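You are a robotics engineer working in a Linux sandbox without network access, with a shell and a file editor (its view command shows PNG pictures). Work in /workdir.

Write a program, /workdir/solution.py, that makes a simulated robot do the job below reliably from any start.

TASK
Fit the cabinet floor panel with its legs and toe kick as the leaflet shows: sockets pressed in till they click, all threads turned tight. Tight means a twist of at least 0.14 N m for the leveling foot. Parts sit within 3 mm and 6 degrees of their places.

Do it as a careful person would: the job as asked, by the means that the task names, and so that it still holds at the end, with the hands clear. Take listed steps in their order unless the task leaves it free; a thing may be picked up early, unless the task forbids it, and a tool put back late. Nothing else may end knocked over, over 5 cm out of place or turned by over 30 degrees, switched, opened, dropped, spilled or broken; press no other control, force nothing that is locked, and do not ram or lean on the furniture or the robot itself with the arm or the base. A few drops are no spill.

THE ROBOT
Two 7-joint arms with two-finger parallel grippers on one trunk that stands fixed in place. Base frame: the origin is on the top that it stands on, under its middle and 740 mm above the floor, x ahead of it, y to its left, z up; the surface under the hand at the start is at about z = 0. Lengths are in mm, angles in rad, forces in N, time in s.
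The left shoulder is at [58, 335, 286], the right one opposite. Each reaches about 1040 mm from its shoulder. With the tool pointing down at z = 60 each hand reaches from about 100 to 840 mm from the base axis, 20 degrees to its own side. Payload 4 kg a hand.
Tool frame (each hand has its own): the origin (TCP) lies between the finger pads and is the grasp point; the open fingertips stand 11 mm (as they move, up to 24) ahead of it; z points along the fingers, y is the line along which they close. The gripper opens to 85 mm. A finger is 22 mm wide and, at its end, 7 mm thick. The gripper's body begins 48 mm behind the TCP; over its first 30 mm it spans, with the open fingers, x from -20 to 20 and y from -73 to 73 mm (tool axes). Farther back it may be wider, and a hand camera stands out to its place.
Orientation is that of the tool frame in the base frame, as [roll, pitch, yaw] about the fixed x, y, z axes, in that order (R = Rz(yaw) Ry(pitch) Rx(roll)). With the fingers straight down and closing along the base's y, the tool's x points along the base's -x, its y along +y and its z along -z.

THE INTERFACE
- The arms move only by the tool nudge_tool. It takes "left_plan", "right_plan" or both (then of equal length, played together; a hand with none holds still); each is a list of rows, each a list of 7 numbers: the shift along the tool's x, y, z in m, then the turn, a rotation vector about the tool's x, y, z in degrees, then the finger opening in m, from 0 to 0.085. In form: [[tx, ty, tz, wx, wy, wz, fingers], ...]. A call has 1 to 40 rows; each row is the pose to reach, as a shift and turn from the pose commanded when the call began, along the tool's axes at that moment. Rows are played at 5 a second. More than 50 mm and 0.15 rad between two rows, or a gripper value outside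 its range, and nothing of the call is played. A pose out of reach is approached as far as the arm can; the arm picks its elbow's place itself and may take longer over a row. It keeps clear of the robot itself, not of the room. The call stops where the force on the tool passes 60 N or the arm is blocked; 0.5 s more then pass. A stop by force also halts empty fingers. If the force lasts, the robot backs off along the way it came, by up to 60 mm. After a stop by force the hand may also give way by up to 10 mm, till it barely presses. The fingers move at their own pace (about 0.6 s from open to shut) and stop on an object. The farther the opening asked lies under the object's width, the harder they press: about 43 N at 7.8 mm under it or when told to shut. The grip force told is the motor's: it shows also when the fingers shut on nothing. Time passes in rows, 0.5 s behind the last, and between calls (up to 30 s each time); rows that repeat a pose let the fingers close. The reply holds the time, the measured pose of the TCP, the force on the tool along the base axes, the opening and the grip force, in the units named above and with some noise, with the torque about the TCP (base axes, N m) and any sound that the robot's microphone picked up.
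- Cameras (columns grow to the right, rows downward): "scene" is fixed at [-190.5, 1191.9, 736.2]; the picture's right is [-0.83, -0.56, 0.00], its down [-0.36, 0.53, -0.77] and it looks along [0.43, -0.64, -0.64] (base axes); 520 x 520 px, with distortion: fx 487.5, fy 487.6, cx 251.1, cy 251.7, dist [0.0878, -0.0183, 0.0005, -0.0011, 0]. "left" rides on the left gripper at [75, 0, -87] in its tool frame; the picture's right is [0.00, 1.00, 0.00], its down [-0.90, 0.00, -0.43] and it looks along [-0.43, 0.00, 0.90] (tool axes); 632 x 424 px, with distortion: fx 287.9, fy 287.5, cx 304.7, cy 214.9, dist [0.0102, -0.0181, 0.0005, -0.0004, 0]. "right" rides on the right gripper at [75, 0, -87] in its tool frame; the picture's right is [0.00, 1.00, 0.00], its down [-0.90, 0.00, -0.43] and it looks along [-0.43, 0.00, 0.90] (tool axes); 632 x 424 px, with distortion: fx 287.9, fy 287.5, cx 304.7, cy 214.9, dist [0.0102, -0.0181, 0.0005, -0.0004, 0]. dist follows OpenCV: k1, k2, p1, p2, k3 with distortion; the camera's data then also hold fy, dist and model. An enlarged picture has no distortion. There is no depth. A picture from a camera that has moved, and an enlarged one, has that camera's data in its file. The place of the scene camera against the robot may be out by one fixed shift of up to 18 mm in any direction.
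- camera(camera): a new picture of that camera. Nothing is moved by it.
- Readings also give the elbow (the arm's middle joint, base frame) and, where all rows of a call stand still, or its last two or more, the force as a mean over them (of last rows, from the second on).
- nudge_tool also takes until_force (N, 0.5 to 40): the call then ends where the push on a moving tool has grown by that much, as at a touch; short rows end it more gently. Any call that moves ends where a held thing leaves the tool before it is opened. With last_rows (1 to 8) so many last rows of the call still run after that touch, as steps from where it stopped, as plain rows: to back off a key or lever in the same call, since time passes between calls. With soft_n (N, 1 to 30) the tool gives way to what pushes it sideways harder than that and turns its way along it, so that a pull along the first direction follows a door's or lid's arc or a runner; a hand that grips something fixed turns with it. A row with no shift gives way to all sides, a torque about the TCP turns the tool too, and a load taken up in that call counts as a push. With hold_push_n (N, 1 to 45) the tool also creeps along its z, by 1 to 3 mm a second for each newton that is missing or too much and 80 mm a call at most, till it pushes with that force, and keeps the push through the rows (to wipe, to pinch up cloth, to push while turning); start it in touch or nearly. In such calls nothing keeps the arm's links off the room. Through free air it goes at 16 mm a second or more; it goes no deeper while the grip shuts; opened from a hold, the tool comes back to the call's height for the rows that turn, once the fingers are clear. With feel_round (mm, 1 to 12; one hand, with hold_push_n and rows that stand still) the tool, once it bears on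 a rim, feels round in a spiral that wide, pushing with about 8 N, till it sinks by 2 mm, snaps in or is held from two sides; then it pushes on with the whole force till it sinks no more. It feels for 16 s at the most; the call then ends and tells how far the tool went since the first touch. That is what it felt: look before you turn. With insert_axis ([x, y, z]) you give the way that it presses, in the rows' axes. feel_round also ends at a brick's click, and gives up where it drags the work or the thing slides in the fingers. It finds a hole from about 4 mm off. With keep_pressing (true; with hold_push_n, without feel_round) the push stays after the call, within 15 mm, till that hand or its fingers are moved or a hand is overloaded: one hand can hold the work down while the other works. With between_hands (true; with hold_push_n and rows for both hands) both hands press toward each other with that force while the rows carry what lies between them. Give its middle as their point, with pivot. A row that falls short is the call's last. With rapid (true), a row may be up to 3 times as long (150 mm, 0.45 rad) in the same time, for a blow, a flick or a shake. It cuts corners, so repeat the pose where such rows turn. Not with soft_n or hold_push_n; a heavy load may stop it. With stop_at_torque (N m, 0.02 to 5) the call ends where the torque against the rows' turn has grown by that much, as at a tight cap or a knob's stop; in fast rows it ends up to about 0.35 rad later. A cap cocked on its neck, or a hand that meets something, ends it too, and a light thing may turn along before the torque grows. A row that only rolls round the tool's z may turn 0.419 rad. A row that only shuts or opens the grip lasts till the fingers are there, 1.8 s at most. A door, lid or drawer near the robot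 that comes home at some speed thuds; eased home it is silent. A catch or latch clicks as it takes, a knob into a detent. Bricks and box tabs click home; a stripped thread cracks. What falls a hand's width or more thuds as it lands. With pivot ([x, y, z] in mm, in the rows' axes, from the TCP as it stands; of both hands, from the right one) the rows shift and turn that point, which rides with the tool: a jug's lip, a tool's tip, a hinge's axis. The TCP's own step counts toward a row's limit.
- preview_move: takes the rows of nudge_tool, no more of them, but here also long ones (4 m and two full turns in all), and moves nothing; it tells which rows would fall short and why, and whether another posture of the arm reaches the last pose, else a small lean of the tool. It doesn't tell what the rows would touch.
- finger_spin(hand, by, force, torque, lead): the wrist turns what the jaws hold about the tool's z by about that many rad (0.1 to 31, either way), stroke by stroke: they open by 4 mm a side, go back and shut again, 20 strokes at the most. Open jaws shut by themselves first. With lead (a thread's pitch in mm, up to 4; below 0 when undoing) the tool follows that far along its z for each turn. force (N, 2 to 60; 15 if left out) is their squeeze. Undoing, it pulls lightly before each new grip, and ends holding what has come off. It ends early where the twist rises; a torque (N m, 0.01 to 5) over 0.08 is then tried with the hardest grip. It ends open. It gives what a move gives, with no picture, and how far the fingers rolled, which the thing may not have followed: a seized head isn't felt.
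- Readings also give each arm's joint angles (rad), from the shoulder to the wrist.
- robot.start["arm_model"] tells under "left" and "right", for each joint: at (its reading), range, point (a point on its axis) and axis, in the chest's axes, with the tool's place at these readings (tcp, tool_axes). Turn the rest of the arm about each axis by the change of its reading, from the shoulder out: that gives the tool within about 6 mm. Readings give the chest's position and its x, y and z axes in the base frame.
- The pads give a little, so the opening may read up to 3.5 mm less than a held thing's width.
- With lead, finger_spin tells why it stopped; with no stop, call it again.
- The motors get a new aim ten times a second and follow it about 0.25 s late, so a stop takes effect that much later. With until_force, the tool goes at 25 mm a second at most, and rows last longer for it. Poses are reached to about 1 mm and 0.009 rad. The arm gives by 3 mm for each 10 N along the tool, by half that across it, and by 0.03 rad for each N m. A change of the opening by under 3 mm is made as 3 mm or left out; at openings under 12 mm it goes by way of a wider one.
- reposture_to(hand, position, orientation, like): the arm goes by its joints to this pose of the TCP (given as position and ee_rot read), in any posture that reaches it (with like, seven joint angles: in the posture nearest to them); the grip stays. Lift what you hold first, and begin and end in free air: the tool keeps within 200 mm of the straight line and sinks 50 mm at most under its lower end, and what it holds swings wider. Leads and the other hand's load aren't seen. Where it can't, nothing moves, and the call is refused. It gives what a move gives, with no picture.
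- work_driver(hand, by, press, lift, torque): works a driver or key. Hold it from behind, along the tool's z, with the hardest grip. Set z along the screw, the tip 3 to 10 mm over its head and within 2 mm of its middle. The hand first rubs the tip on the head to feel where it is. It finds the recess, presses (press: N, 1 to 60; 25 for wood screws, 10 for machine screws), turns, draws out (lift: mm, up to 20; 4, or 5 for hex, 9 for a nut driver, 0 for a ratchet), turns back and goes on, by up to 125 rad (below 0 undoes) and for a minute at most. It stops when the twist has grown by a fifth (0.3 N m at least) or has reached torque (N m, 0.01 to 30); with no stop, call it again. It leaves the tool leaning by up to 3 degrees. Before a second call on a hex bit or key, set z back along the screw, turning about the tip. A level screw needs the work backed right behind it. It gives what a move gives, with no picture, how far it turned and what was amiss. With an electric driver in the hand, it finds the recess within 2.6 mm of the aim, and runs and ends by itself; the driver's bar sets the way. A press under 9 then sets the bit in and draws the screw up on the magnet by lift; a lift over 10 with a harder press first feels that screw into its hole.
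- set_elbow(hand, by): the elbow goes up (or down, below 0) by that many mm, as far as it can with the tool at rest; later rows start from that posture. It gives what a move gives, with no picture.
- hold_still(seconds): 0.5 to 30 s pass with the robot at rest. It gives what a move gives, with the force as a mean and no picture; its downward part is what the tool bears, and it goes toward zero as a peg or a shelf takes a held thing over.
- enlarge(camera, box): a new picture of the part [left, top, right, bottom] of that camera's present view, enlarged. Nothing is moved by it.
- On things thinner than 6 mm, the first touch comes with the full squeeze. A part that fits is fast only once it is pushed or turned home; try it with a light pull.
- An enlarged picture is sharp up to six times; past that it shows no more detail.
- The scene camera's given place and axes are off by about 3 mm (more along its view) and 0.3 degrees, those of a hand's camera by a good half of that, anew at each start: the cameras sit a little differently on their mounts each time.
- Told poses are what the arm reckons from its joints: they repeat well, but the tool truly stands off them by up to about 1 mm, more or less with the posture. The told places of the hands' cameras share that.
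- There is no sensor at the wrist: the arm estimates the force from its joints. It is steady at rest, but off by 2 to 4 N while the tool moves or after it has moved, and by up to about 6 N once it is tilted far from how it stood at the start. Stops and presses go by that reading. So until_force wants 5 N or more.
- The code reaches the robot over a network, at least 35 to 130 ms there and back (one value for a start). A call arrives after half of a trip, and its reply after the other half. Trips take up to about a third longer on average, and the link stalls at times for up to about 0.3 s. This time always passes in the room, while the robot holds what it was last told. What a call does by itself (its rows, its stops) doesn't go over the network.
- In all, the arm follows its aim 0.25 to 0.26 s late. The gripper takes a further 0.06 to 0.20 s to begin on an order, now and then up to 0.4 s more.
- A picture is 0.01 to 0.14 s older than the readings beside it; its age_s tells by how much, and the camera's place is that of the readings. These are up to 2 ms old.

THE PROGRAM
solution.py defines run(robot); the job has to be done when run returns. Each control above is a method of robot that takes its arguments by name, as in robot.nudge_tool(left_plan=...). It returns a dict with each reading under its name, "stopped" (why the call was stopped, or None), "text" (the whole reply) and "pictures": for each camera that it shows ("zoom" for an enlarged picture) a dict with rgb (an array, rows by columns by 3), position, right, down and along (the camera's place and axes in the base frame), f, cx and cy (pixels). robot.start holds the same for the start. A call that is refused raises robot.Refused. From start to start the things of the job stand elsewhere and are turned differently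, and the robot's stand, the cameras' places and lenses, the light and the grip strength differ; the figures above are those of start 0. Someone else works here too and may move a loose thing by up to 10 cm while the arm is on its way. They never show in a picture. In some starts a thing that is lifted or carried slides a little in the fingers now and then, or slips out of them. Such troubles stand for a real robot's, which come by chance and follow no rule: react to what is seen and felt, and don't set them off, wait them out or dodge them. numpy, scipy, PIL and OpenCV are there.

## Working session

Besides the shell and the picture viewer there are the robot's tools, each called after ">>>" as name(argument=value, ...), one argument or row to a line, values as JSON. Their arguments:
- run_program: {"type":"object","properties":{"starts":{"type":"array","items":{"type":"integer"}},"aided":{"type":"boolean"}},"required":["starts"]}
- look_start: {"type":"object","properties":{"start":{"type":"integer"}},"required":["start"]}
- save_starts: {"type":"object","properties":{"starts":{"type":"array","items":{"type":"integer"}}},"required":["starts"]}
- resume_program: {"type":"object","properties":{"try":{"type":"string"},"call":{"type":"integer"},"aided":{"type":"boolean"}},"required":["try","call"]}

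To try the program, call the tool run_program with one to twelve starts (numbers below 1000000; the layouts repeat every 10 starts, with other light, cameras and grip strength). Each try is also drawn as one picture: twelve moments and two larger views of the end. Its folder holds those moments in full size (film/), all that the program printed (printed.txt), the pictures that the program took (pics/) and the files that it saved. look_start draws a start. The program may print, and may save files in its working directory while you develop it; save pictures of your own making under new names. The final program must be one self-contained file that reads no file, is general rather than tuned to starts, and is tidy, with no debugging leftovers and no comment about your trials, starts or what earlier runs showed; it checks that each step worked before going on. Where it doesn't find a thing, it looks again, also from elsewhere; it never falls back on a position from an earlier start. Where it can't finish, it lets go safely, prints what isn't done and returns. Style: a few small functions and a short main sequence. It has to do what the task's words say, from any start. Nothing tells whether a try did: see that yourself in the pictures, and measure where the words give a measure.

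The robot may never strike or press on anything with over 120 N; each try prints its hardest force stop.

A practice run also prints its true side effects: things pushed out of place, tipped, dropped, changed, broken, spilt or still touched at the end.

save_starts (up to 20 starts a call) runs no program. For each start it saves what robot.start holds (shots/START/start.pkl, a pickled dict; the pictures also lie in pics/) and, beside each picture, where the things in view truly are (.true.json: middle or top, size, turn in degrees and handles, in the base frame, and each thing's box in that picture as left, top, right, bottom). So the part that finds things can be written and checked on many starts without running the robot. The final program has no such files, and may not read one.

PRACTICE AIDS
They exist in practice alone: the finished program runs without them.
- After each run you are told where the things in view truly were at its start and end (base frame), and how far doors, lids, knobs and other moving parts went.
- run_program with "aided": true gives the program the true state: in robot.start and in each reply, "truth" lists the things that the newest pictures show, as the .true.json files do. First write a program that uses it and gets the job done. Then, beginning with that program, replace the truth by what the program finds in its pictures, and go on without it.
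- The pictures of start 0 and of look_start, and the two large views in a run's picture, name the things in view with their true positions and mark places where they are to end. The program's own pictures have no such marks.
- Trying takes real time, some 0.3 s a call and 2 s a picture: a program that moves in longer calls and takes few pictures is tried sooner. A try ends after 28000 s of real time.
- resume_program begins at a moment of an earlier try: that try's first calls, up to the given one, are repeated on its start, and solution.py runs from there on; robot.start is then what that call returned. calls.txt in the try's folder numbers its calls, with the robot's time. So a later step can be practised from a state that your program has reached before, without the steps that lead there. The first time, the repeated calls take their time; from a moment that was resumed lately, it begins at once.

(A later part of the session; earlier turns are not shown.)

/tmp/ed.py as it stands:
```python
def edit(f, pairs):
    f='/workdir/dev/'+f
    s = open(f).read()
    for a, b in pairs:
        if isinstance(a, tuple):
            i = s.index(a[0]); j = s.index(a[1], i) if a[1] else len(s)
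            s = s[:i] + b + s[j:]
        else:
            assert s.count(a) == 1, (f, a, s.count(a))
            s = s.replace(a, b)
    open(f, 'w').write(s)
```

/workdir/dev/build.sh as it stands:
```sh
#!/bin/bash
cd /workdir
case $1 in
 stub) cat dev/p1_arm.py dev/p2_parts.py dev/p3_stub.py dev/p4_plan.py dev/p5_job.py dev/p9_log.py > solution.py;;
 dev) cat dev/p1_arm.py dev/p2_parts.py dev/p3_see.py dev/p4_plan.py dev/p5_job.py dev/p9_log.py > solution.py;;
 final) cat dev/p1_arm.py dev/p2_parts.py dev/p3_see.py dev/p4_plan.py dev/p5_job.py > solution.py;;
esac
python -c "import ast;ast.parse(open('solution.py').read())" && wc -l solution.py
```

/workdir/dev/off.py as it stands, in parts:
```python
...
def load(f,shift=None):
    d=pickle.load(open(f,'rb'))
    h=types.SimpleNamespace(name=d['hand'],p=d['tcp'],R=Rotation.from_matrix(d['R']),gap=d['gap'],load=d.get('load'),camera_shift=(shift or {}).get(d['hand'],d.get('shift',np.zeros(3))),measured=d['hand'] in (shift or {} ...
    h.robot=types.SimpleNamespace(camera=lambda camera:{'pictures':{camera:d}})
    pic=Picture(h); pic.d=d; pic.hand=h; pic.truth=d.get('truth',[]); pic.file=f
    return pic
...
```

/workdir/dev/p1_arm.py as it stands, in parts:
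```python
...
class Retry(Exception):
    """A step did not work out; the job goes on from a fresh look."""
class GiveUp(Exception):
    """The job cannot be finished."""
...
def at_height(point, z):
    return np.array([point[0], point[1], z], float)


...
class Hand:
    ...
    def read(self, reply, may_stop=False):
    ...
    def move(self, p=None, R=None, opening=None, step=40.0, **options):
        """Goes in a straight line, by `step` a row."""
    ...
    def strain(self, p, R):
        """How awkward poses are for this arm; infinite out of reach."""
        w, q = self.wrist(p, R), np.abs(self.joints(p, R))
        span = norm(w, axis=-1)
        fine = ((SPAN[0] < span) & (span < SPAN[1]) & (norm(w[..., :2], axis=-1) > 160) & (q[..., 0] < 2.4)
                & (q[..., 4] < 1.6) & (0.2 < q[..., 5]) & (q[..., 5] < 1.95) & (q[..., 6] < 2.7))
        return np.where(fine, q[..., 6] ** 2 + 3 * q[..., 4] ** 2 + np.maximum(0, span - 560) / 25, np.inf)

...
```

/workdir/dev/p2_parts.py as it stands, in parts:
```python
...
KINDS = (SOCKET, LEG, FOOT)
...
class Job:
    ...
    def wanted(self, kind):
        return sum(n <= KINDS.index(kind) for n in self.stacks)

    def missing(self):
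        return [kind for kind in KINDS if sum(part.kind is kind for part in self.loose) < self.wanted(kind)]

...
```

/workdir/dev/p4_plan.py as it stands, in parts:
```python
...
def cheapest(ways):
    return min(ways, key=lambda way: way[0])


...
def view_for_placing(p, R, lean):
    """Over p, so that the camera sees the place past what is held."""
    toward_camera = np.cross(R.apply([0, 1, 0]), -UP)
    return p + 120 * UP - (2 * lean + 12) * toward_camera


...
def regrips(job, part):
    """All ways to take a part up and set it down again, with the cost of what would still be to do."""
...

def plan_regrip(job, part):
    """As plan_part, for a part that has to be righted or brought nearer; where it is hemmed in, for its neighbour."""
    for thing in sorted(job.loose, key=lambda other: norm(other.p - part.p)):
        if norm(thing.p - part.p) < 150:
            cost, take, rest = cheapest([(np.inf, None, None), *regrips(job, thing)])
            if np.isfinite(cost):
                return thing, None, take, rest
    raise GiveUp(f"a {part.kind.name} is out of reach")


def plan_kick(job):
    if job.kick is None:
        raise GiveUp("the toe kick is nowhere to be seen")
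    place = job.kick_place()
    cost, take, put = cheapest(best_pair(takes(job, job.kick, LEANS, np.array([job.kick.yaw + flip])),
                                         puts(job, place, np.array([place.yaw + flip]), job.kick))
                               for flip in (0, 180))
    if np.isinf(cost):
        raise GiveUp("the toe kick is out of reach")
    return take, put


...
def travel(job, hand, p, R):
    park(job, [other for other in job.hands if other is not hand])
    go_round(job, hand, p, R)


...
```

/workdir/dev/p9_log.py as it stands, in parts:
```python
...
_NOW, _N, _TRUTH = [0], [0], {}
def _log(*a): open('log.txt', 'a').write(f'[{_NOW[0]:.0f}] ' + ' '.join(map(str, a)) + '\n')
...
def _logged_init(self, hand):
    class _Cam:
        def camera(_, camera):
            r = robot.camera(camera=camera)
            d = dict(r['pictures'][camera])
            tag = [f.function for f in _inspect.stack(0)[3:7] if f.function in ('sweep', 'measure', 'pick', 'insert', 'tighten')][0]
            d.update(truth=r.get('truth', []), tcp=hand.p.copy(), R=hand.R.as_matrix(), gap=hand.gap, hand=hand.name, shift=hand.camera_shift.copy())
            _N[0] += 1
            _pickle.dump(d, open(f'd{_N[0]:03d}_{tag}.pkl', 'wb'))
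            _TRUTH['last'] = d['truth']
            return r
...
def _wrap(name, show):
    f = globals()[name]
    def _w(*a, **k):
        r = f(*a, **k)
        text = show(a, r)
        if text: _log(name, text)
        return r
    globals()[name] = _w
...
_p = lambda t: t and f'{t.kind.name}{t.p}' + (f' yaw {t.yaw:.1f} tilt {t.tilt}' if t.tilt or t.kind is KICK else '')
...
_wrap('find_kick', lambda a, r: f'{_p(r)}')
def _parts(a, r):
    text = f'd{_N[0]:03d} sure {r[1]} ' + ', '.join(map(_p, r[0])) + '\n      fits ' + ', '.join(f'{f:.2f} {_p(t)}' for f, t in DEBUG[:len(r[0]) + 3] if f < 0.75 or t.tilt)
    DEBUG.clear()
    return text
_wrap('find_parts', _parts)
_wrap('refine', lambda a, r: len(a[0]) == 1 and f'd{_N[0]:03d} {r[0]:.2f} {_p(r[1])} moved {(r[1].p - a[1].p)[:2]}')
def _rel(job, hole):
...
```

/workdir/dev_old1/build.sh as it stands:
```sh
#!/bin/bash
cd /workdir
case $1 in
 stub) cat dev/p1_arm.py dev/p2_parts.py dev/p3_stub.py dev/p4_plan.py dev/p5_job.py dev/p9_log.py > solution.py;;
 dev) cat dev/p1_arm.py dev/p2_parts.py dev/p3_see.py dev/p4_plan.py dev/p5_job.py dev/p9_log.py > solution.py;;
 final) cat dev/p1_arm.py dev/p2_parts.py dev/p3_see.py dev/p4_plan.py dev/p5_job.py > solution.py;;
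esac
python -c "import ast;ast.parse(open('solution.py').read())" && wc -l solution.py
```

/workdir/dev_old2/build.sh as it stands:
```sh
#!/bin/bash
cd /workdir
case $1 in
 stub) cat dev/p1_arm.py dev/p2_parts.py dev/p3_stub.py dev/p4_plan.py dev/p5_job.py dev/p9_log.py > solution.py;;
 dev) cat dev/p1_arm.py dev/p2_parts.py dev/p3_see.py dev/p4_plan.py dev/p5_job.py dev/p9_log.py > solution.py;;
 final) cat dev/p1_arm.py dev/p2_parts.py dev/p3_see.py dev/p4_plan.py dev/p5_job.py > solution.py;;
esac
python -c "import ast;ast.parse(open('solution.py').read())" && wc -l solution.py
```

View /workdir/m.png

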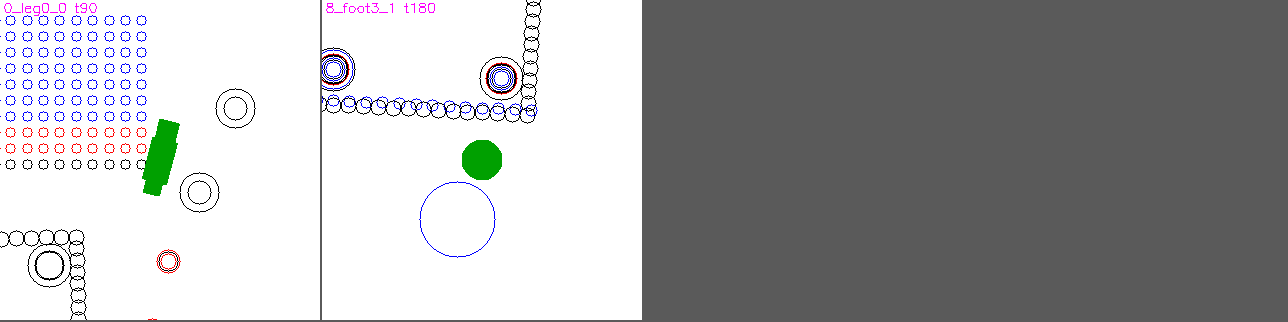

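```bash
cd /workdir; grep -h "left the tool" runs/02[2-5]*/moves.txt | cut -c1-330; for f in runs/02[2-5]*/printed.txt; do echo $f $(cat $f | tr '\n' ' ' | cut -c1-300); done
```

```text
  120.4 l jump<go_round<travel<insert              p[300.7  36.9 201.1] F[0.7 1.6 0. ] gap 26.4 0.1 q[ 0.9  0.3 -0.   1.9  0.   1.   0. ] ez 689 ['heard: thud', 'stopped (left hand): the held thing left the tool; the commanded pose is now the measured one']
  381.4 r jump<go_round<travel<insert              p[ 432.7 -247.5  160.7] F[ 0.1 -0.2  0.5] gap 38.4 0.0 q[ 0.2  0.4  0.   2.  -0.   0.8 -0. ] ez 681 ['heard: thud', 'stopped (right hand): the held thing left the tool; the commanded pose is now the measured one']
  508.5 l move<ease_off<screw_down                     p[336.  433.1 157.4] F[0.5 1.7 0.3] Tz 0.04 gap 25.7 0.1 q[-0.7  0.2 -0.4  2.2  0.1  0.7  1.2] ['stopped in row 1 (left hand): the held thing left the tool; the commanded pose is now the measured one']
  520.0 l move<ease_off<screw_down                     p[335.4 433.1 158.9] F[0.  0.3 0. ] Tz -0.09 gap 22.6 0.0 q[-0.8  0.2 -0.5  2.2  0.2  0.8  1.2] ['stopped in row 1 (left hand): the held thing left the tool; the commanded pose is now the measured one']
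  670.2 l move<ease_off<screw_down                     p[329.7 642.9 154.9] F[-0.5 -1.1  2.7] Tz 0.04 gap 26.5 0.5 q[-1.1  0.5 -0.4  1.8  0.2  0.9  1.2] ['stopped in row 1 (left hand): the held thing left the tool; the commanded pose is now the measured one']
  845.6 l move<ease_off<screw_down                     p[187.  640.5 157.1] F[0.6 0.1 0.3] Tz -0.08 gap 26.5 0.0 q[-1.4  0.3 -0.3  2.1  0.1  0.8  1.3] ['stopped in row 1 (left hand): the held thing left the tool; the commanded pose is now the measured one']
 1029.0 l move<ease_off<screw_down                     p[208.2 426.1 158.4] F[1.  0.1 0.3] Tz 0.11 gap 24.2 0.1 q[-0.5  0.  -0.   2.4  0.1  0.8  0.6] ['stopped in row 1 (left hand): the held thing left the tool; the commanded pose is now the measured one']
  524.1 l move<ease_off<screw_down                     p[299.7  80.6 159.3] F[-0.3  0.9 -1.4] Tz -0.01 gap 25.5 0.2 q[ 0.1  0.4 -0.9  2.   0.4  0.9  0.9] ['stopped in row 1 (left hand): the held thing left the tool; the commanded pose is now the measured one']
  825.2 r move<ease_off<screw_down                     p[ 301.5 -129.7  158.6] F[-0.5  0.5  0.7] Tz -0.09 gap 26.4 0.2 q[ 1.1  0.2  0.5  2.2 -0.1  0.8 -1.2] ['stopped in row 1 (right hand): the held thing left the tool; the commanded pose is now the measured one']
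  984.4 l move<ease_off<screw_down                     p[442.1  82.  156.1] F[-0.3 -0.1  0.7] Tz -0.08 gap 26.7 0.1 q[ 0.2  0.6 -0.6  1.7  0.4  1.   1. ] ['stopped in row 1 (left hand): the held thing left the tool; the commanded pose is now the measured one']
  361.1 l jump<go_round<travel<insert<fit_part         p[402.5 -26.6 222.6] F[-0.9  0.5  1. ] Tz -0.08 gap 20.4 0.0 q[ 0.8  0.5 -0.   1.5  0.   1.2  0.1] ['heard: thud', 'stopped (left hand): the held thing left the tool; the commanded pose is now the measured one']
  372.3 l move<go_round<travel<fit_kick                p[348.4 174.7 239.2] F[ 0.8  0.9 -1.1] Tz -0.02 gap 0.0 27.0 q[ 0.5  0.1 -0.   2.   0.   1.1 -0.5] ['stopped in row 3 (left hand): the held thing left the tool; the commanded pose is now the measured one']
  811.4 r move<ease_off<stroke<screw_down              p[279.8  56.2 155.6] F[-0.4  1.   0. ] Tz 0.14 gap 24.0 0.1 q[ 0.7  0.5 -0.5  1.7  0.3  0.9  1.1] ['stopped in row 1 (right hand): the held thing left the tool; the commanded pose is now the measured one']
  980.6 r move<ease_off<stroke<screw_down              p[ 444.7 -139.1  155.2] F[ 0.1  0.7 -0.7] Tz 0.14 gap 26.9 0.0 q[ 0.5  0.5  0.   1.8 -0.   0.9  0.3] ['stopped in row 1 (right hand): the held thing left the tool; the commanded pose is now the measured one']
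  987.6 r move<ease_off<stroke<screw_down              p[ 446.1 -138.   155.3] F[-0.4  0.4  0.2] Tz 0.1 gap 26.4 0.3 q[ 0.3  0.5 -0.3  1.8  0.2  0.9  1.2] ['stopped in row 1 (right hand): the held thing left the tool; the commanded pose is now the measured one']
 1164.6 r move<ease_off<stroke<screw_down              p[ 303.3 -154.7  156.5] F[ 0.   2.  -1.3] Tz 0.03 gap 23.2 0.3 q[ 0.6  0.2 -0.1  2.2  0.   0.7  1.4] ['stopped in row 1 (right hand): the held thing left the tool; the commanded pose is now the measured one']
  564.7 l move<ease_off<stroke<screw_down              p[377.6 270.2 156.1] F[ 0.2 -0.2 -1. ] Tz 0.26 gap 26.4 1.4 q[-0.   0.3 -0.2  2.1  0.1  0.8 -0.4] ['stopped in row 1 (left hand): the held thing left the tool; the commanded pose is now the measured one']
  570.9 l move<ease_off<stroke<screw_down              p[378.8 269.9 155.4] F[ 1.  -0.3  0.8] Tz 0.03 gap 24.9 0.2 q[ 0.2  0.3  0.   2.1  0.   0.8 -1.4] ['stopped in row 1 (left hand): the held thing left the tool; the commanded pose is now the measured one']
  736.9 l move<ease_off<stroke<screw_down              p[387.5 480.4 154.8] F[-1.6 -0.3  2. ] Tz 0.17 gap 26.4 0.1 q[-0.5  0.3 -0.1  2.   0.1  0.8 -0.3] ['stopped in row 1 (left hand): the held thing left the tool; the commanded pose is now the measured one']
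  743.2 l move<ease_off<stroke<screw_down              p[387.7 479.7 154.8] F[ 0.2 -2.   1.4] Tz 0.19 gap 27.3 0.1 q[-0.3  0.3  0.1  2.  -0.1  0.8 -1.3] ['stopped in row 1 (left hand): the held thing left the tool; the commanded pose is now the measured one']
  913.0 l move<ease_off<stroke<screw_down              p[246.5 485.8 159. ] F[ 0.5  0.3 -0.6] Tz 0.05 gap 26.0 0.2 q[-0.7  0.1  0.   2.3 -0.   0.7 -0.3] ['stopped in row 1 (left hand): the held thing left the tool; the commanded pose is now the measured one']
  918.4 l move<ease_off<stroke<screw_down              p[246.6 486.4 158. ] F[ 0.7 -0.3 -0.7] Tz 0.01 gap 23.1 0.0 q[-0.6  0.1  0.1  2.3 -0.   0.7 -1.4] ['stopped in row 1 (left hand): the held thing left the tool; the commanded pose is now the measured one']
  591.5 l move<ease_off<stroke<screw_down              p[423.5 194.9 155.3] F[-1.4  0.4 -0.1] Tz -0.08 gap 26.4 0.0 q[ 0.2  0.4 -0.2  1.9  0.1  0.8 -0.4] ['stopped in row 1 (left hand): the held thing left the tool; the commanded pose is now the measured one']
  766.3 l move<ease_off<stroke<screw_down              p[414.7 -15.6 155.1] F[-2.4  0.5  1.8] Tz -0.01 gap 26.1 0.1 q[ 0.6  0.6 -0.2  1.6  0.1  1.  -0.4] ['stopped in row 1 (left hand): the held thing left the tool; the commanded pose is now the measured one']
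  773.3 l move<ease_off<stroke<screw_down              p[415.4 -14.9 155.3] F[-0.6 -0.1  1.5] Tz 0.1 gap 26.4 0.1 q[ 0.8  0.6  0.1  1.6 -0.1  1.  -1.3] ['stopped in row 1 (left hand): the held thing left the tool; the commanded pose is now the measured one']
  943.6 l move<ease_off<stroke<screw_down              p[271.3  -8.3 155. ] F[-0.5 -0.3  0.3] Tz 0.0 gap 25.7 0.1 q[ 1.   0.4 -0.1  1.9  0.   0.8 -1.4] ['stopped in row 1 (left hand): the held thing left the tool; the commanded pose is now the measured one']
 1121.3 l move<ease_off<stroke<screw_down              p[280.5 199.6 160.3] F[ 0.4  0.3 -1.2] Tz -0.12 gap 26.4 0.0 q[ 0.   0.1 -0.6  2.3  0.1  0.7 -0.4] ['stopped in row 1 (left hand): the held thing left the tool; the commanded pose is now the measured one']
 1127.9 l move<ease_off<stroke<screw_down              p[280.8 199.1 158.6] F[0.2 0.5 1.7] Tz -0.13 gap 16.5 0.0 q[ 0.2  0.1 -0.4  2.3  0.1  0.7 -1.5] ['stopped in row 1 (left hand): the held thing left the tool; the commanded pose is now the measured one']
  705.2 r move<ease_off<stroke<screw_down              p[252.1 100.2 158.2] F[-0.6  0.1 -0.6] Tz -0.05 gap 26.8 0.1 q[ 1.   0.5 -0.2  1.6  0.1  1.   0.2] ['stopped in row 1 (right hand): the held thing left the tool; the commanded pose is now the measured one']
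  878.5 r move<ease_off<stroke<screw_down              p[ 250.3 -110.5  157.7] F[-1.8  0.6 -0.6] Tz -0.13 gap 26.4 0.0 q[ 0.9  0.2  0.1  2.2 -0.   0.7  0.3] ['stopped in row 1 (right hand): the held thing left the tool; the commanded pose is now the measured one']
  884.5 r move<ease_off<stroke<screw_down              p[ 250.4 -109.4  156.3] F[-1.5  0.8  0.4] Tz -0.16 gap 24.1 0.0 q[ 0.7  0.2 -0.1  2.2  0.1  0.7  1.3] ['stopped in row 1 (right hand): the held thing left the tool; the commanded pose is now the measured one']
  584.3 r move<ease_off<stroke<screw_down              p[ 443.5 -138.2  154.7] F[-0.3  0.5  0.2] Tz -0.17 gap 26.4 0.6 q[ 0.3  0.5 -0.3  1.8  0.2  0.9  1.2] ['stopped in row 1 (right hand): the held thing left the tool; the commanded pose is now the measured one']
  749.2 r move<ease_off<stroke<screw_down              p[ 301.8 -156.   156.9] F[-1.1  2.1 -0.6] Tz -0.13 gap 26.4 0.1 q[ 0.8  0.2  0.2  2.2 -0.1  0.7  0.3] ['stopped in row 1 (right hand): the held thing left the tool; the commanded pose is now the measured one']
  755.5 r move<ease_off<stroke<screw_down              p[ 304.4 -154.   155. ] F[-2.5  0.3  4.1] Tz -0.19 gap 22.0 0.3 q[ 0.6  0.2 -0.   2.2  0.   0.7  1.4] ['stopped in row 1 (right hand): the held thing left the tool; the commanded pose is now the measured one']
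  925.7 r move<ease_off<stroke<screw_down              p[277.7  52.5 158.2] F[-2.   0.  -0.6] Tz -0.08 gap 27.2 0.2 q[ 0.9  0.5 -0.2  1.7  0.1  0.9  0.2] ['stopped in row 1 (right hand): the held thing left the tool; the commanded pose is now the measured one']
  932.2 r move<ease_off<stroke<screw_down              p[278.2  54.1 154.4] F[-1.7  0.5  1.1] Tz -0.2 gap 26.4 0.1 q[ 0.7  0.5 -0.5  1.7  0.3  0.9  1.1] ['stopped in row 1 (right hand): the held thing left the tool; the commanded pose is now the measured one']
 1107.7 l move<ease_off<stroke<screw_down              p[418.1  71.8 155.4] F[ 1.  -0.8  2.7] Tz 0.05 gap 26.4 0.1 q[ 0.5  0.5 -0.2  1.8  0.1  0.9 -0.4] ['stopped in row 1 (left hand): the held thing left the tool; the commanded pose is now the measured one']
  174.3 l jump<go_round<travel<insert<fit_part         p[541.5 307.5 199.8] F[ 0.3 -0.1  0.3] Tz 0.0 gap 26.7 0.1 q[ 0.   0.5 -0.   1.5  0.   1.1  0.7] ['stopped (left hand): the held thing left the tool; the commanded pose is now the measured one']
  531.5 l move<ease_off<stroke<screw_down              p[405.8  91.  155.1] F[-0.3 -0.9  4. ] Tz 0.04 gap 26.5 0.0 q[ 0.6  0.4  0.1  1.8 -0.   0.9 -1.4] ['stopped in row 1 (left hand): the held thing left the tool; the commanded pose is now the measured one']
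  716.6 l move<ease_off<stroke<screw_down              p[411.8 300.4 155.1] F[0.3 1.1 2.7] Tz -0.13 gap 23.1 0.1 q[-0.   0.3 -0.2  2.   0.1  0.8 -0.4] ['stopped in row 1 (left hand): the held thing left the tool; the commanded pose is now the measured one']
  898.1 r move<ease_off<stroke<screw_down              p[262.9  93.8 158. ] F[-1.1 -0.1 -0.3] Tz -0.11 gap 25.6 0.1 q[ 1.   0.5 -0.2  1.6  0.1  1.   0.2] ['stopped in row 1 (right hand): the held thing left the tool; the commanded pose is now the measured one']
  904.6 r move<ease_off<stroke<screw_down              p[263.   94.9 155. ] F[ 0.1 -0.5  0.1] Tz -0.11 gap 25.6 0.2 q[ 0.8  0.6 -0.5  1.6  0.3  1.   1.1] ['stopped in row 1 (right hand): the held thing left the tool; the commanded pose is now the measured one']
 1079.6 l move<ease_off<stroke<screw_down              p[268.6 303.3 161.2] F[-0.5 -0.2  0.2] Tz -0.35 gap 26.0 0.0 q[-0.3  0.  -0.4  2.4  0.   0.7 -0.3] ['stopped in row 1 (left hand): the held thing left the tool; the commanded pose is now the measured one']
 1085.2 l move<ease_off<stroke<screw_down              p[268.8 302.6 160.9] F[ 1.3  0.2 -1.1] Tz -0.04 gap 26.5 0.1 q[-0.3  0.  -0.4  2.4  0.   0.7 -1.4] ['stopped in row 1 (left hand): the held thing left the tool; the commanded pose is now the measured one']
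  520.7 l move<ease_off<stroke<screw_down              p[393.2 271.7 155.7] F[-0.6 -0.3  0.4] Tz 0.03 gap 26.5 0.1 q[-0.   0.3 -0.2  2.1  0.1  0.8 -0.4] ['stopped in row 1 (left hand): the held thing left the tool; the commanded pose is now the measured one']
  526.7 l move<ease_off<stroke<screw_down              p[393.7 271.7 155.9] F[-1.   0.9  0.2] Tz 0.18 gap 26.0 0.1 q[ 0.2  0.3  0.   2.1 -0.   0.8 -1.4] ['stopped in row 1 (left hand): the held thing left the tool; the commanded pose is now the measured one']
  689.7 l move<ease_off<stroke<screw_down              p[396.8  61.2 155.4] F[-1.1  0.4  1.8] Tz 0.02 gap 26.0 0.0 q[ 0.5  0.5 -0.2  1.8  0.1  0.9 -0.4] ['stopped in row 1 (left hand): the held thing left the tool; the commanded pose is now the measured one']
  696.4 l move<ease_off<stroke<screw_down              p[398.   60.7 155.2] F[ 0.5  0.8 -0.3] Tz -0.05 gap 27.2 0.0 q[ 0.7  0.5  0.1  1.8 -0.   0.9 -1.4] ['stopped in row 1 (left hand): the held thing left the tool; the commanded pose is now the measured one']
  866.6 l move<ease_off<stroke<screw_down              p[251.  267.8 161.1] F[-1.1  0.1 -0.6] Tz -0.09 gap 26.5 0.0 q[-0.3  0.  -0.6  2.4  0.   0.7 -0.3] ['stopped in row 1 (left hand): the held thing left the tool; the commanded pose is now the measured one']
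  872.8 l move<ease_off<stroke<screw_down              p[251.  267.2 159.5] F[0.  0.1 0. ] Tz -0.04 gap 26.0 0.2 q[-0.3  0.  -0.6  2.4  0.   0.7 -1.4] ['stopped in row 1 (left hand): the held thing left the tool; the commanded pose is now the measured one']
 1033.4 l move<ease_off<stroke<screw_down              p[253.4  58.8 157.6] F[-1.3 -0.7 -0.5] Tz 0.13 gap 26.5 0.0 q[ 0.6  0.3 -0.5  2.1  0.2  0.8 -0.5] ['stopped in row 1 (left hand): the held thing left the tool; the commanded pose is now the measured one']
 1039.0 l move<ease_off<stroke<screw_down              p[253.9  58.8 156.3] F[ 0.  -0.4 -0.7] Tz 0.03 gap 36.0 0.1 q[ 0.8  0.3 -0.2  2.1  0.1  0.8 -1.5] ['stopped in row 1 (left hand): the held thing left the tool; the commanded pose is now the measured one']
  290.9 l jump<go_round<travel<insert<fit_part         p[306.3 349.  203.4] F[-0.2  1.8  0.2] Tz 0.07 gap 26.4 0.0 q[-0.   0.2  0.   2.   0.   1.2  0.1] ['heard: thud', 'stopped (left hand): the held thing left the tool; the commanded pose is now the measured one']
  317.1 r move<pick<fit_part<next_step                 p[ 95.9 -84.1 145.3] F[ 2.  -0.5  0.3] Tz -0.2 gap 20.2 0.0 q[ 1.2  0.1 -0.   2.4 -0.2  0.7 -1.3] ['stopped in row 3 (right hand): the held thing left the tool; the commanded pose is now the measured one']
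  602.1 l move<ease_off<stroke<screw_down              p[445.8  76.  155. ] F[0.4 1.3 2.2] Tz -0.06 gap 27.4 0.4 q[ 0.5  0.5 -0.2  1.7  0.1  0.9 -0.4] ['stopped in row 1 (left hand): the held thing left the tool; the commanded pose is now the measured one']
  608.8 l move<ease_off<stroke<screw_down              p[447.1  75.9 155.3] F[0.1 0.1 2.2] Tz 0.02 gap 26.3 0.0 q[ 0.7  0.5  0.1  1.7 -0.1  0.9 -1.3] ['stopped in row 1 (left hand): the held thing left the tool; the commanded pose is now the measured one']
  786.5 r move<ease_off<stroke<screw_down              p[303.8  85.5 158.3] F[0.3 0.  0.3] Tz -0.01 gap 26.3 0.1 q[ 0.9  0.6 -0.2  1.6  0.1  1.   0.2] ['stopped in row 1 (right hand): the held thing left the tool; the commanded pose is now the measured one']
  793.4 r move<ease_off<stroke<screw_down              p[303.6  85.3 155.3] F[0.7 0.  1.7] Tz -0.04 gap 26.3 0.1 q[ 0.7  0.6 -0.5  1.6  0.3  1.   1.1] ['stopped in row 1 (right hand): the held thing left the tool; the commanded pose is now the measured one']
  958.6 r move<ease_off<stroke<screw_down              p[ 435.3 -132.5  155.2] F[ 0.7 -1.1  3. ] Tz -0.02 gap 25.9 0.0 q[ 0.5  0.4  0.   1.8 -0.   0.9  0.3] ['stopped in row 1 (right hand): the held thing left the tool; the commanded pose is now the measured one']
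  965.6 r move<ease_off<stroke<screw_down              p[ 434.9 -133.   155.2] F[1.5 0.  1.4] Tz 0.01 gap 26.3 0.8 q[ 0.3  0.5 -0.3  1.8  0.2  0.9  1.2] ['stopped in row 1 (right hand): the held thing left the tool; the commanded pose is now the measured one']
 1140.3 r move<ease_off<stroke<screw_down              p[ 291.4 -125.2  158.1] F[0.7 0.1 0.2] Tz 0.03 gap 26.3 0.0 q[ 0.8  0.2  0.1  2.2 -0.   0.8  0.3] ['stopped in row 1 (right hand): the held thing left the tool; the commanded pose is now the measured one']
  399.7 l move<ease_off<stroke<screw_down              p[329.2 643.4 166.5] F[ 1.2 -0.4  0.5] Tz -0.2 gap 26.9 0.1 q[-1.2  0.5 -0.5  1.8  0.3  0.9  1.1] ['stopped in row 1 (left hand): the held thing left the tool; the commanded pose is now the measured one']
  520.3 l move<ease_off<stroke<screw_down              p[330.8 644.2 155.2] F[-0.2  0.9  0.9] Tz -0.14 gap 26.4 0.1 q[-0.6  0.4  0.4  1.9 -0.2  0.9 -1.2] ['stopped in row 1 (left hand): the held thing left the tool; the commanded pose is now the measured one']
  688.3 l move<ease_off<stroke<screw_down              p[336.2 433.8 157.6] F[ 0.5  0.9 -0.1] Tz -0.06 gap 23.6 0.0 q[-0.4  0.2 -0.1  2.2  0.   0.7 -0.3] ['stopped in row 1 (left hand): the held thing left the tool; the commanded pose is now the measured one']
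  693.7 l move<ease_off<stroke<screw_down              p[335.2 433.6 157.6] F[ 0.3  0.5 -0.3] Tz -0.14 gap 26.4 0.0 q[-0.2  0.2  0.1  2.2 -0.   0.7 -1.4] ['stopped in row 1 (left hand): the held thing left the tool; the commanded pose is now the measured one']
  863.5 l move<ease_off<stroke<screw_down              p[187.5 640.5 156.5] F[0.1 1.  0.1] Tz -0.03 gap 26.0 0.0 q[-1.1  0.3  0.1  2.1 -0.   0.8 -0.2] ['stopped in row 1 (left hand): the held thing left the tool; the commanded pose is now the measured one']
 1047.7 l move<ease_off<stroke<screw_down              p[207.1 425.4 158.5] F[ 0.1  1.1 -1.2] Tz 0.0 gap 27.2 0.0 q[-0.4  0.   0.   2.4  0.1  0.8  0.6] ['stopped in row 1 (left hand): the held thing left the tool; the commanded pose is now the measured one']
 1058.3 l move<ease_off<stroke<screw_down              p[207.9 425.6 159.5] F[ 0.   1.9 -0.9] Tz -0.11 gap 24.5 0.0 q[-0.4  0.   0.   2.4  0.1  0.8  0.6] ['stopped in row 1 (left hand): the held thing left the tool; the commanded pose is now the measured one']
runs/022_start30/printed.txt found [('leg', array([394., 165.])), ('leg', array([424., 575.])), ('leg', array([340., 286.])), ('leg', array([254., 306.])), ('socket', array([ 40., 790.])), ('foot', array([ 52., 605.])), ('socket', array([229., 904.])), ('foot', array([426., 247.])), ('socket', array([328., 919.])), ('foot', arr
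runs/022_start31/printed.txt found [('leg', array([125., 48.])), ('leg', array([ 382., -270.])), ('leg', array([ 210., -259.])), ('leg', array([ 564., -250.])), ('socket', array([569., 337.])), ('foot', array([ 126., -186.])), ('socket', array([170., 432.])), ('foot', array([113., -50.])), ('socket', array([456., 446.])), ('fo
runs/022_start32/printed.txt found [('leg', array([ 339., -395.])), ('leg', array([ 148., -111.])), ('leg', array([471., 27.])), ('leg', array([ 211., -223.])), ('socket', array([176., 344.])), ('foot', array([ 191., -335.])), ('socket', array([381., 296.])), ('foot', array([ 324., -263.])), ('socket', array([481., 290.])), ('
runs/022_start33/printed.txt found [('leg', array([ 453., -227.])), ('leg', array([ 371., -223.])), ('leg', array([ 541., -335.])), ('leg', array([ 202., -213.])), ('socket', array([280., 283.])), ('foot', array([156., 10.])), ('socket', array([387., 312.])), ('foot', array([ 268., -271.])), ('socket', array([168., 335.])), ('
runs/022_start34/printed.txt found [('leg', array([ 105., -179.])), ('leg', array([ 478., -369.])), ('leg', array([ 180., -160.])), ('leg', array([ 156., -276.])), ('socket', array([355., 360.])), ('foot', array([ 222., -280.])), ('socket', array([113., 194.])), ('foot', array([ 402., -303.])), ('socket', array([432., 279.])),
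runs/022_start35/printed.txt found [('leg', array([ 337., -308.])), ('leg', array([ 261., -305.])), ('leg', array([ 202., -374.])), ('leg', array([ 434., -253.])), ('socket', array([177., 322.])), ('foot', array([ 155., -151.])), ('socket', array([145., -18.])), ('foot', array([ 367., -376.])), ('socket', array([334., 338.])),
runs/022_start36/printed.txt found [('leg', array([127., 192.])), ('leg', array([430., -32.])), ('leg', array([244., 2.])), ('leg', array([328., -39.])), ('socket', array([278., 516.])), ('foot', array([ 103., -162.])), ('socket', array([401., 594.])), ('foot', array([ 249., -139.])), ('socket', array([397., 479.])), ('foot',
runs/022_start37/printed.txt found [('leg', array([104., -35.])), ('leg', array([189., -29.])), ('leg', array([152., 98.])), ('leg', array([ 469., -136.])), ('socket', array([252., 492.])), ('foot', array([ 37., -109.])), ('socket', array([102., 514.])), ('foot', array([229., -97.])), ('socket', array([316., 580.])), ('foot',
runs/022_start38/printed.txt found [('leg', array([254., 163.])), ('leg', array([403., 17.])), ('leg', array([570., 117.])), ('leg', array([596., 47.])), ('socket', array([139., 682.])), ('foot', array([499., 99.])), ('socket', array([229., 697.])), ('foot', array([ 19., 174.])), ('socket', array([411., 779.])), ('foot', arr
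runs/022_start39/printed.txt found [('leg', array([ 130., -223.])), ('leg', array([ 399., -274.])), ('leg', array([ 93., -83.])), ('leg', array([ 450., -226.])), ('socket', array([152., 357.])), ('foot', array([ 218., -229.])), ('socket', array([143., 237.])), ('foot', array([ 331., -268.])), ('socket', array([418., 303.])), ('
runs/023_start40/printed.txt Done.
runs/023_start43/printed.txt Done.
runs/024_start40/printed.txt start [(' leg', [195.0, 429.0], 2, 82.0), ('foot', [197.0, 428.0], 2, 107.0), ('cket', [194.0, 429.0], 0, 147.0)] tips off [3.8 6. 0.4] push 43.1 press [(' leg', [194.0, 429.0], 0, 80.0), ('foot', [194.0, 429.0], 0, 106.0), ('cket', [194.0, 429.0], 0, 147.0)] tips off [7. 3.5 0.5] push 44.0
runs/025_start31/printed.txt Looking again: a part slipped out of the fingers. Looking again: the left arm found no way: it found no way there; nothing moved. Giving up: a leg is out of reach. Not done: 1 x leg to fit, 4 x foot to fit, the toe kick to fit, 4 x foot to tighten.
runs/025_start34/printed.txt Looking again: a part slipped out of the fingers. Done.
runs/025_start38/printed.txt Looking again: the fingers did not shut on a socket. Looking again: the right arm found no way: it found no way there; nothing moved. Done.
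runs/025_start41/printed.txt Looking again: a socket is not where it was seen. Done.
runs/025_start42/printed.txt Done.
runs/025_start44/printed.txt Looking again: the fingers did not shut on a socket. Done.
runs/025_start45/printed.txt Looking again: a part slipped out of the fingers. Looking again: a socket was set down to be gripped anew. Looking again: the right arm found no way: it found no way there; nothing moved. Giving up: a socket is nowhere to be seen. Not done: 1 x socket to fit, 4 x leg to fit, 4 x foot to fit, the toe
runs/025_start46/printed.txt Done.
runs/025_start47/printed.txt Done.
runs/025_start48/printed.txt Looking again: a socket is not where it was seen. Looking again: a part slipped out of the fingers. Looking again: a socket was set down to be gripped anew. Giving up: a socket is nowhere to be seen. Not done: 1 x socket to fit, 4 x leg to fit, 4 x foot to fit, the toe kick to fit, 4 x foot to tight
runs/025_start49/printed.txt Looking again: a part slipped out of the fingers. Done.
runs/025_start50/printed.txt Done.
```

```bash
cd /workdir; cat > /tmp/e2.py <<'E'
import sys; sys.path.insert(0,'/workdir/dev')
from ed import edit
edit('p4_plan.py',[(('def plan_regrip(job, part):','def plan_kick'),
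'''def plan_regrip(job, part):
    """As plan_part, for a part that has to be righted or brought nearer."""
    cost, take, rest = cheapest([(np.inf, None, None), *regrips(job, part)])
    if np.isinf(cost):
        raise GiveUp(f"a {part.kind.name} is out of reach")
    return part, None, take, rest


''')])
edit('p9_log.py',[
("tag = [f.function for f in _inspect.stack(0)[3:7] if f.function in ('sweep', 'measure', 'pick', 'insert', 'tighten')][0]",
 "tag = [f.function for f in _inspect.stack(0)[2:9] if f.function in ('sweep', 'measure', 'examine', 'pick', 'insert', 'tighten')][0]"),
(("def _parts(a, r):","_wrap('refine'"),
'''_wrap('guess_parts', lambda a, r: f'd{_N[0]:03d} ' + ', '.join(f'{f:.2f} {_p(t)}' for f, t in r[:14]))
_wrap('examine', lambda a, r: f'd{_N[0]:03d} {r[0]:.2f} {_p(r[1])}')
_wrap('find_parts', lambda a, r: f'{len(a[0].loose)} missing {[k.name for k in a[0].missing()]}')
def _truth(tag, hand):
    r = hand.robot.camera(camera='scene')
    ts = [t for t in r.get('truth', []) if t['name'] in ('leg socket', 'cabinet leg', 'leveling foot', 'toe kick') and t['tilt'] > 5]
    _log('truth', tag, [(t['name'], [round(v) for v in t['centre']], t['tilt']) for t in ts])
_print = print
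def print(*a):
    _log('PRINT', *a); _print(*a)
'''),
])
open('/workdir/dev/p9_drop.py','w').write('''

# ---- own test drops for development
ATTEMPTS = 40
_insert, _DROP = insert, {}
def insert(job, kind, hole, grasp):
    hand = grasp.hand
    if not _DROP:
        rng = np.random.default_rng(int(hand.robot.start['pictures']['scene']['rgb'].sum()))
        _DROP.update(rng=rng, at={(k.name, int(rng.integers(4))) for k in KINDS})
    rng, key = _DROP['rng'], (kind.name, 4 - job.wanted(kind))
    if key in _DROP['at']:
        _DROP['at'].remove(key)
        f = rng.uniform(0.15, 0.95)
        goal = view_for_placing(grasp.p, grasp.R, grasp.lean)
        way = at_height(goal - hand.p, 0)
        p = at_height(hand.p + f * way, 200)
        R = Rotation.from_rotvec(rng.normal(0, 8, 3) * [1, 1, 0], degrees=True) * (hand.R if f < 0.5 else grasp.R)
        if np.isfinite(hand.strain(p, R)):
            travel(job, hand, p, R)
            hand.load = None
            hand.move(hand.p + way / norm(way) * rng.uniform(20, 90), opening=hand.gap + 12, step=rng.uniform(10, 30), may_stop=True)
            hand.robot.hold_still(seconds=3)
            _log('DROP', kind.name, hand.p)
            _truth('after drop', hand)
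            raise Retry(f'test drop of a {kind.name}')
    _insert(job, kind, hole, grasp)
''')
s=open('/workdir/dev/build.sh').read()
s=s.replace(" final)"," drop) cat dev/p1_arm.py dev/p2_parts.py dev/p3_see.py dev/p4_plan.py dev/p5_job.py dev/p9_log.py dev/p9_drop.py > solution.py;;\n final)")
open('/workdir/dev/build.sh','w').write(s)
E
python /tmp/e2.py; dev/build.sh dev; python -c "exec(open('solution.py').read())"; python - <<'E'
import pickle,glob
d=pickle.load(open(sorted(glob.glob('/workdir/runs/025_start45/d*'))[-1],'rb')); print(d['truth'][:2])
E
```

```text
1164 solution.py
[{'name': 'cabinet floor panel', 'centre': [339.0, -62.0, 10.0], 'size': [300.0, 240.0, 19.0], 'yaw': -90.0, 'tilt': 0, 'foot_top_z': [0.0, 19.0]}, {'name': 'cabinet leg', 'centre': [337.0, -308.0, 47.0], 'size': [32.0, 32.0, 93.0], 'yaw': -17.0, 'tilt': 0, 'foot_top_z': [0.0, 93.0]}]
```

```bash
cd /workdir; dev/build.sh drop; python -c "exec(open('solution.py').read())"
```

```text
1191 solution.py
```

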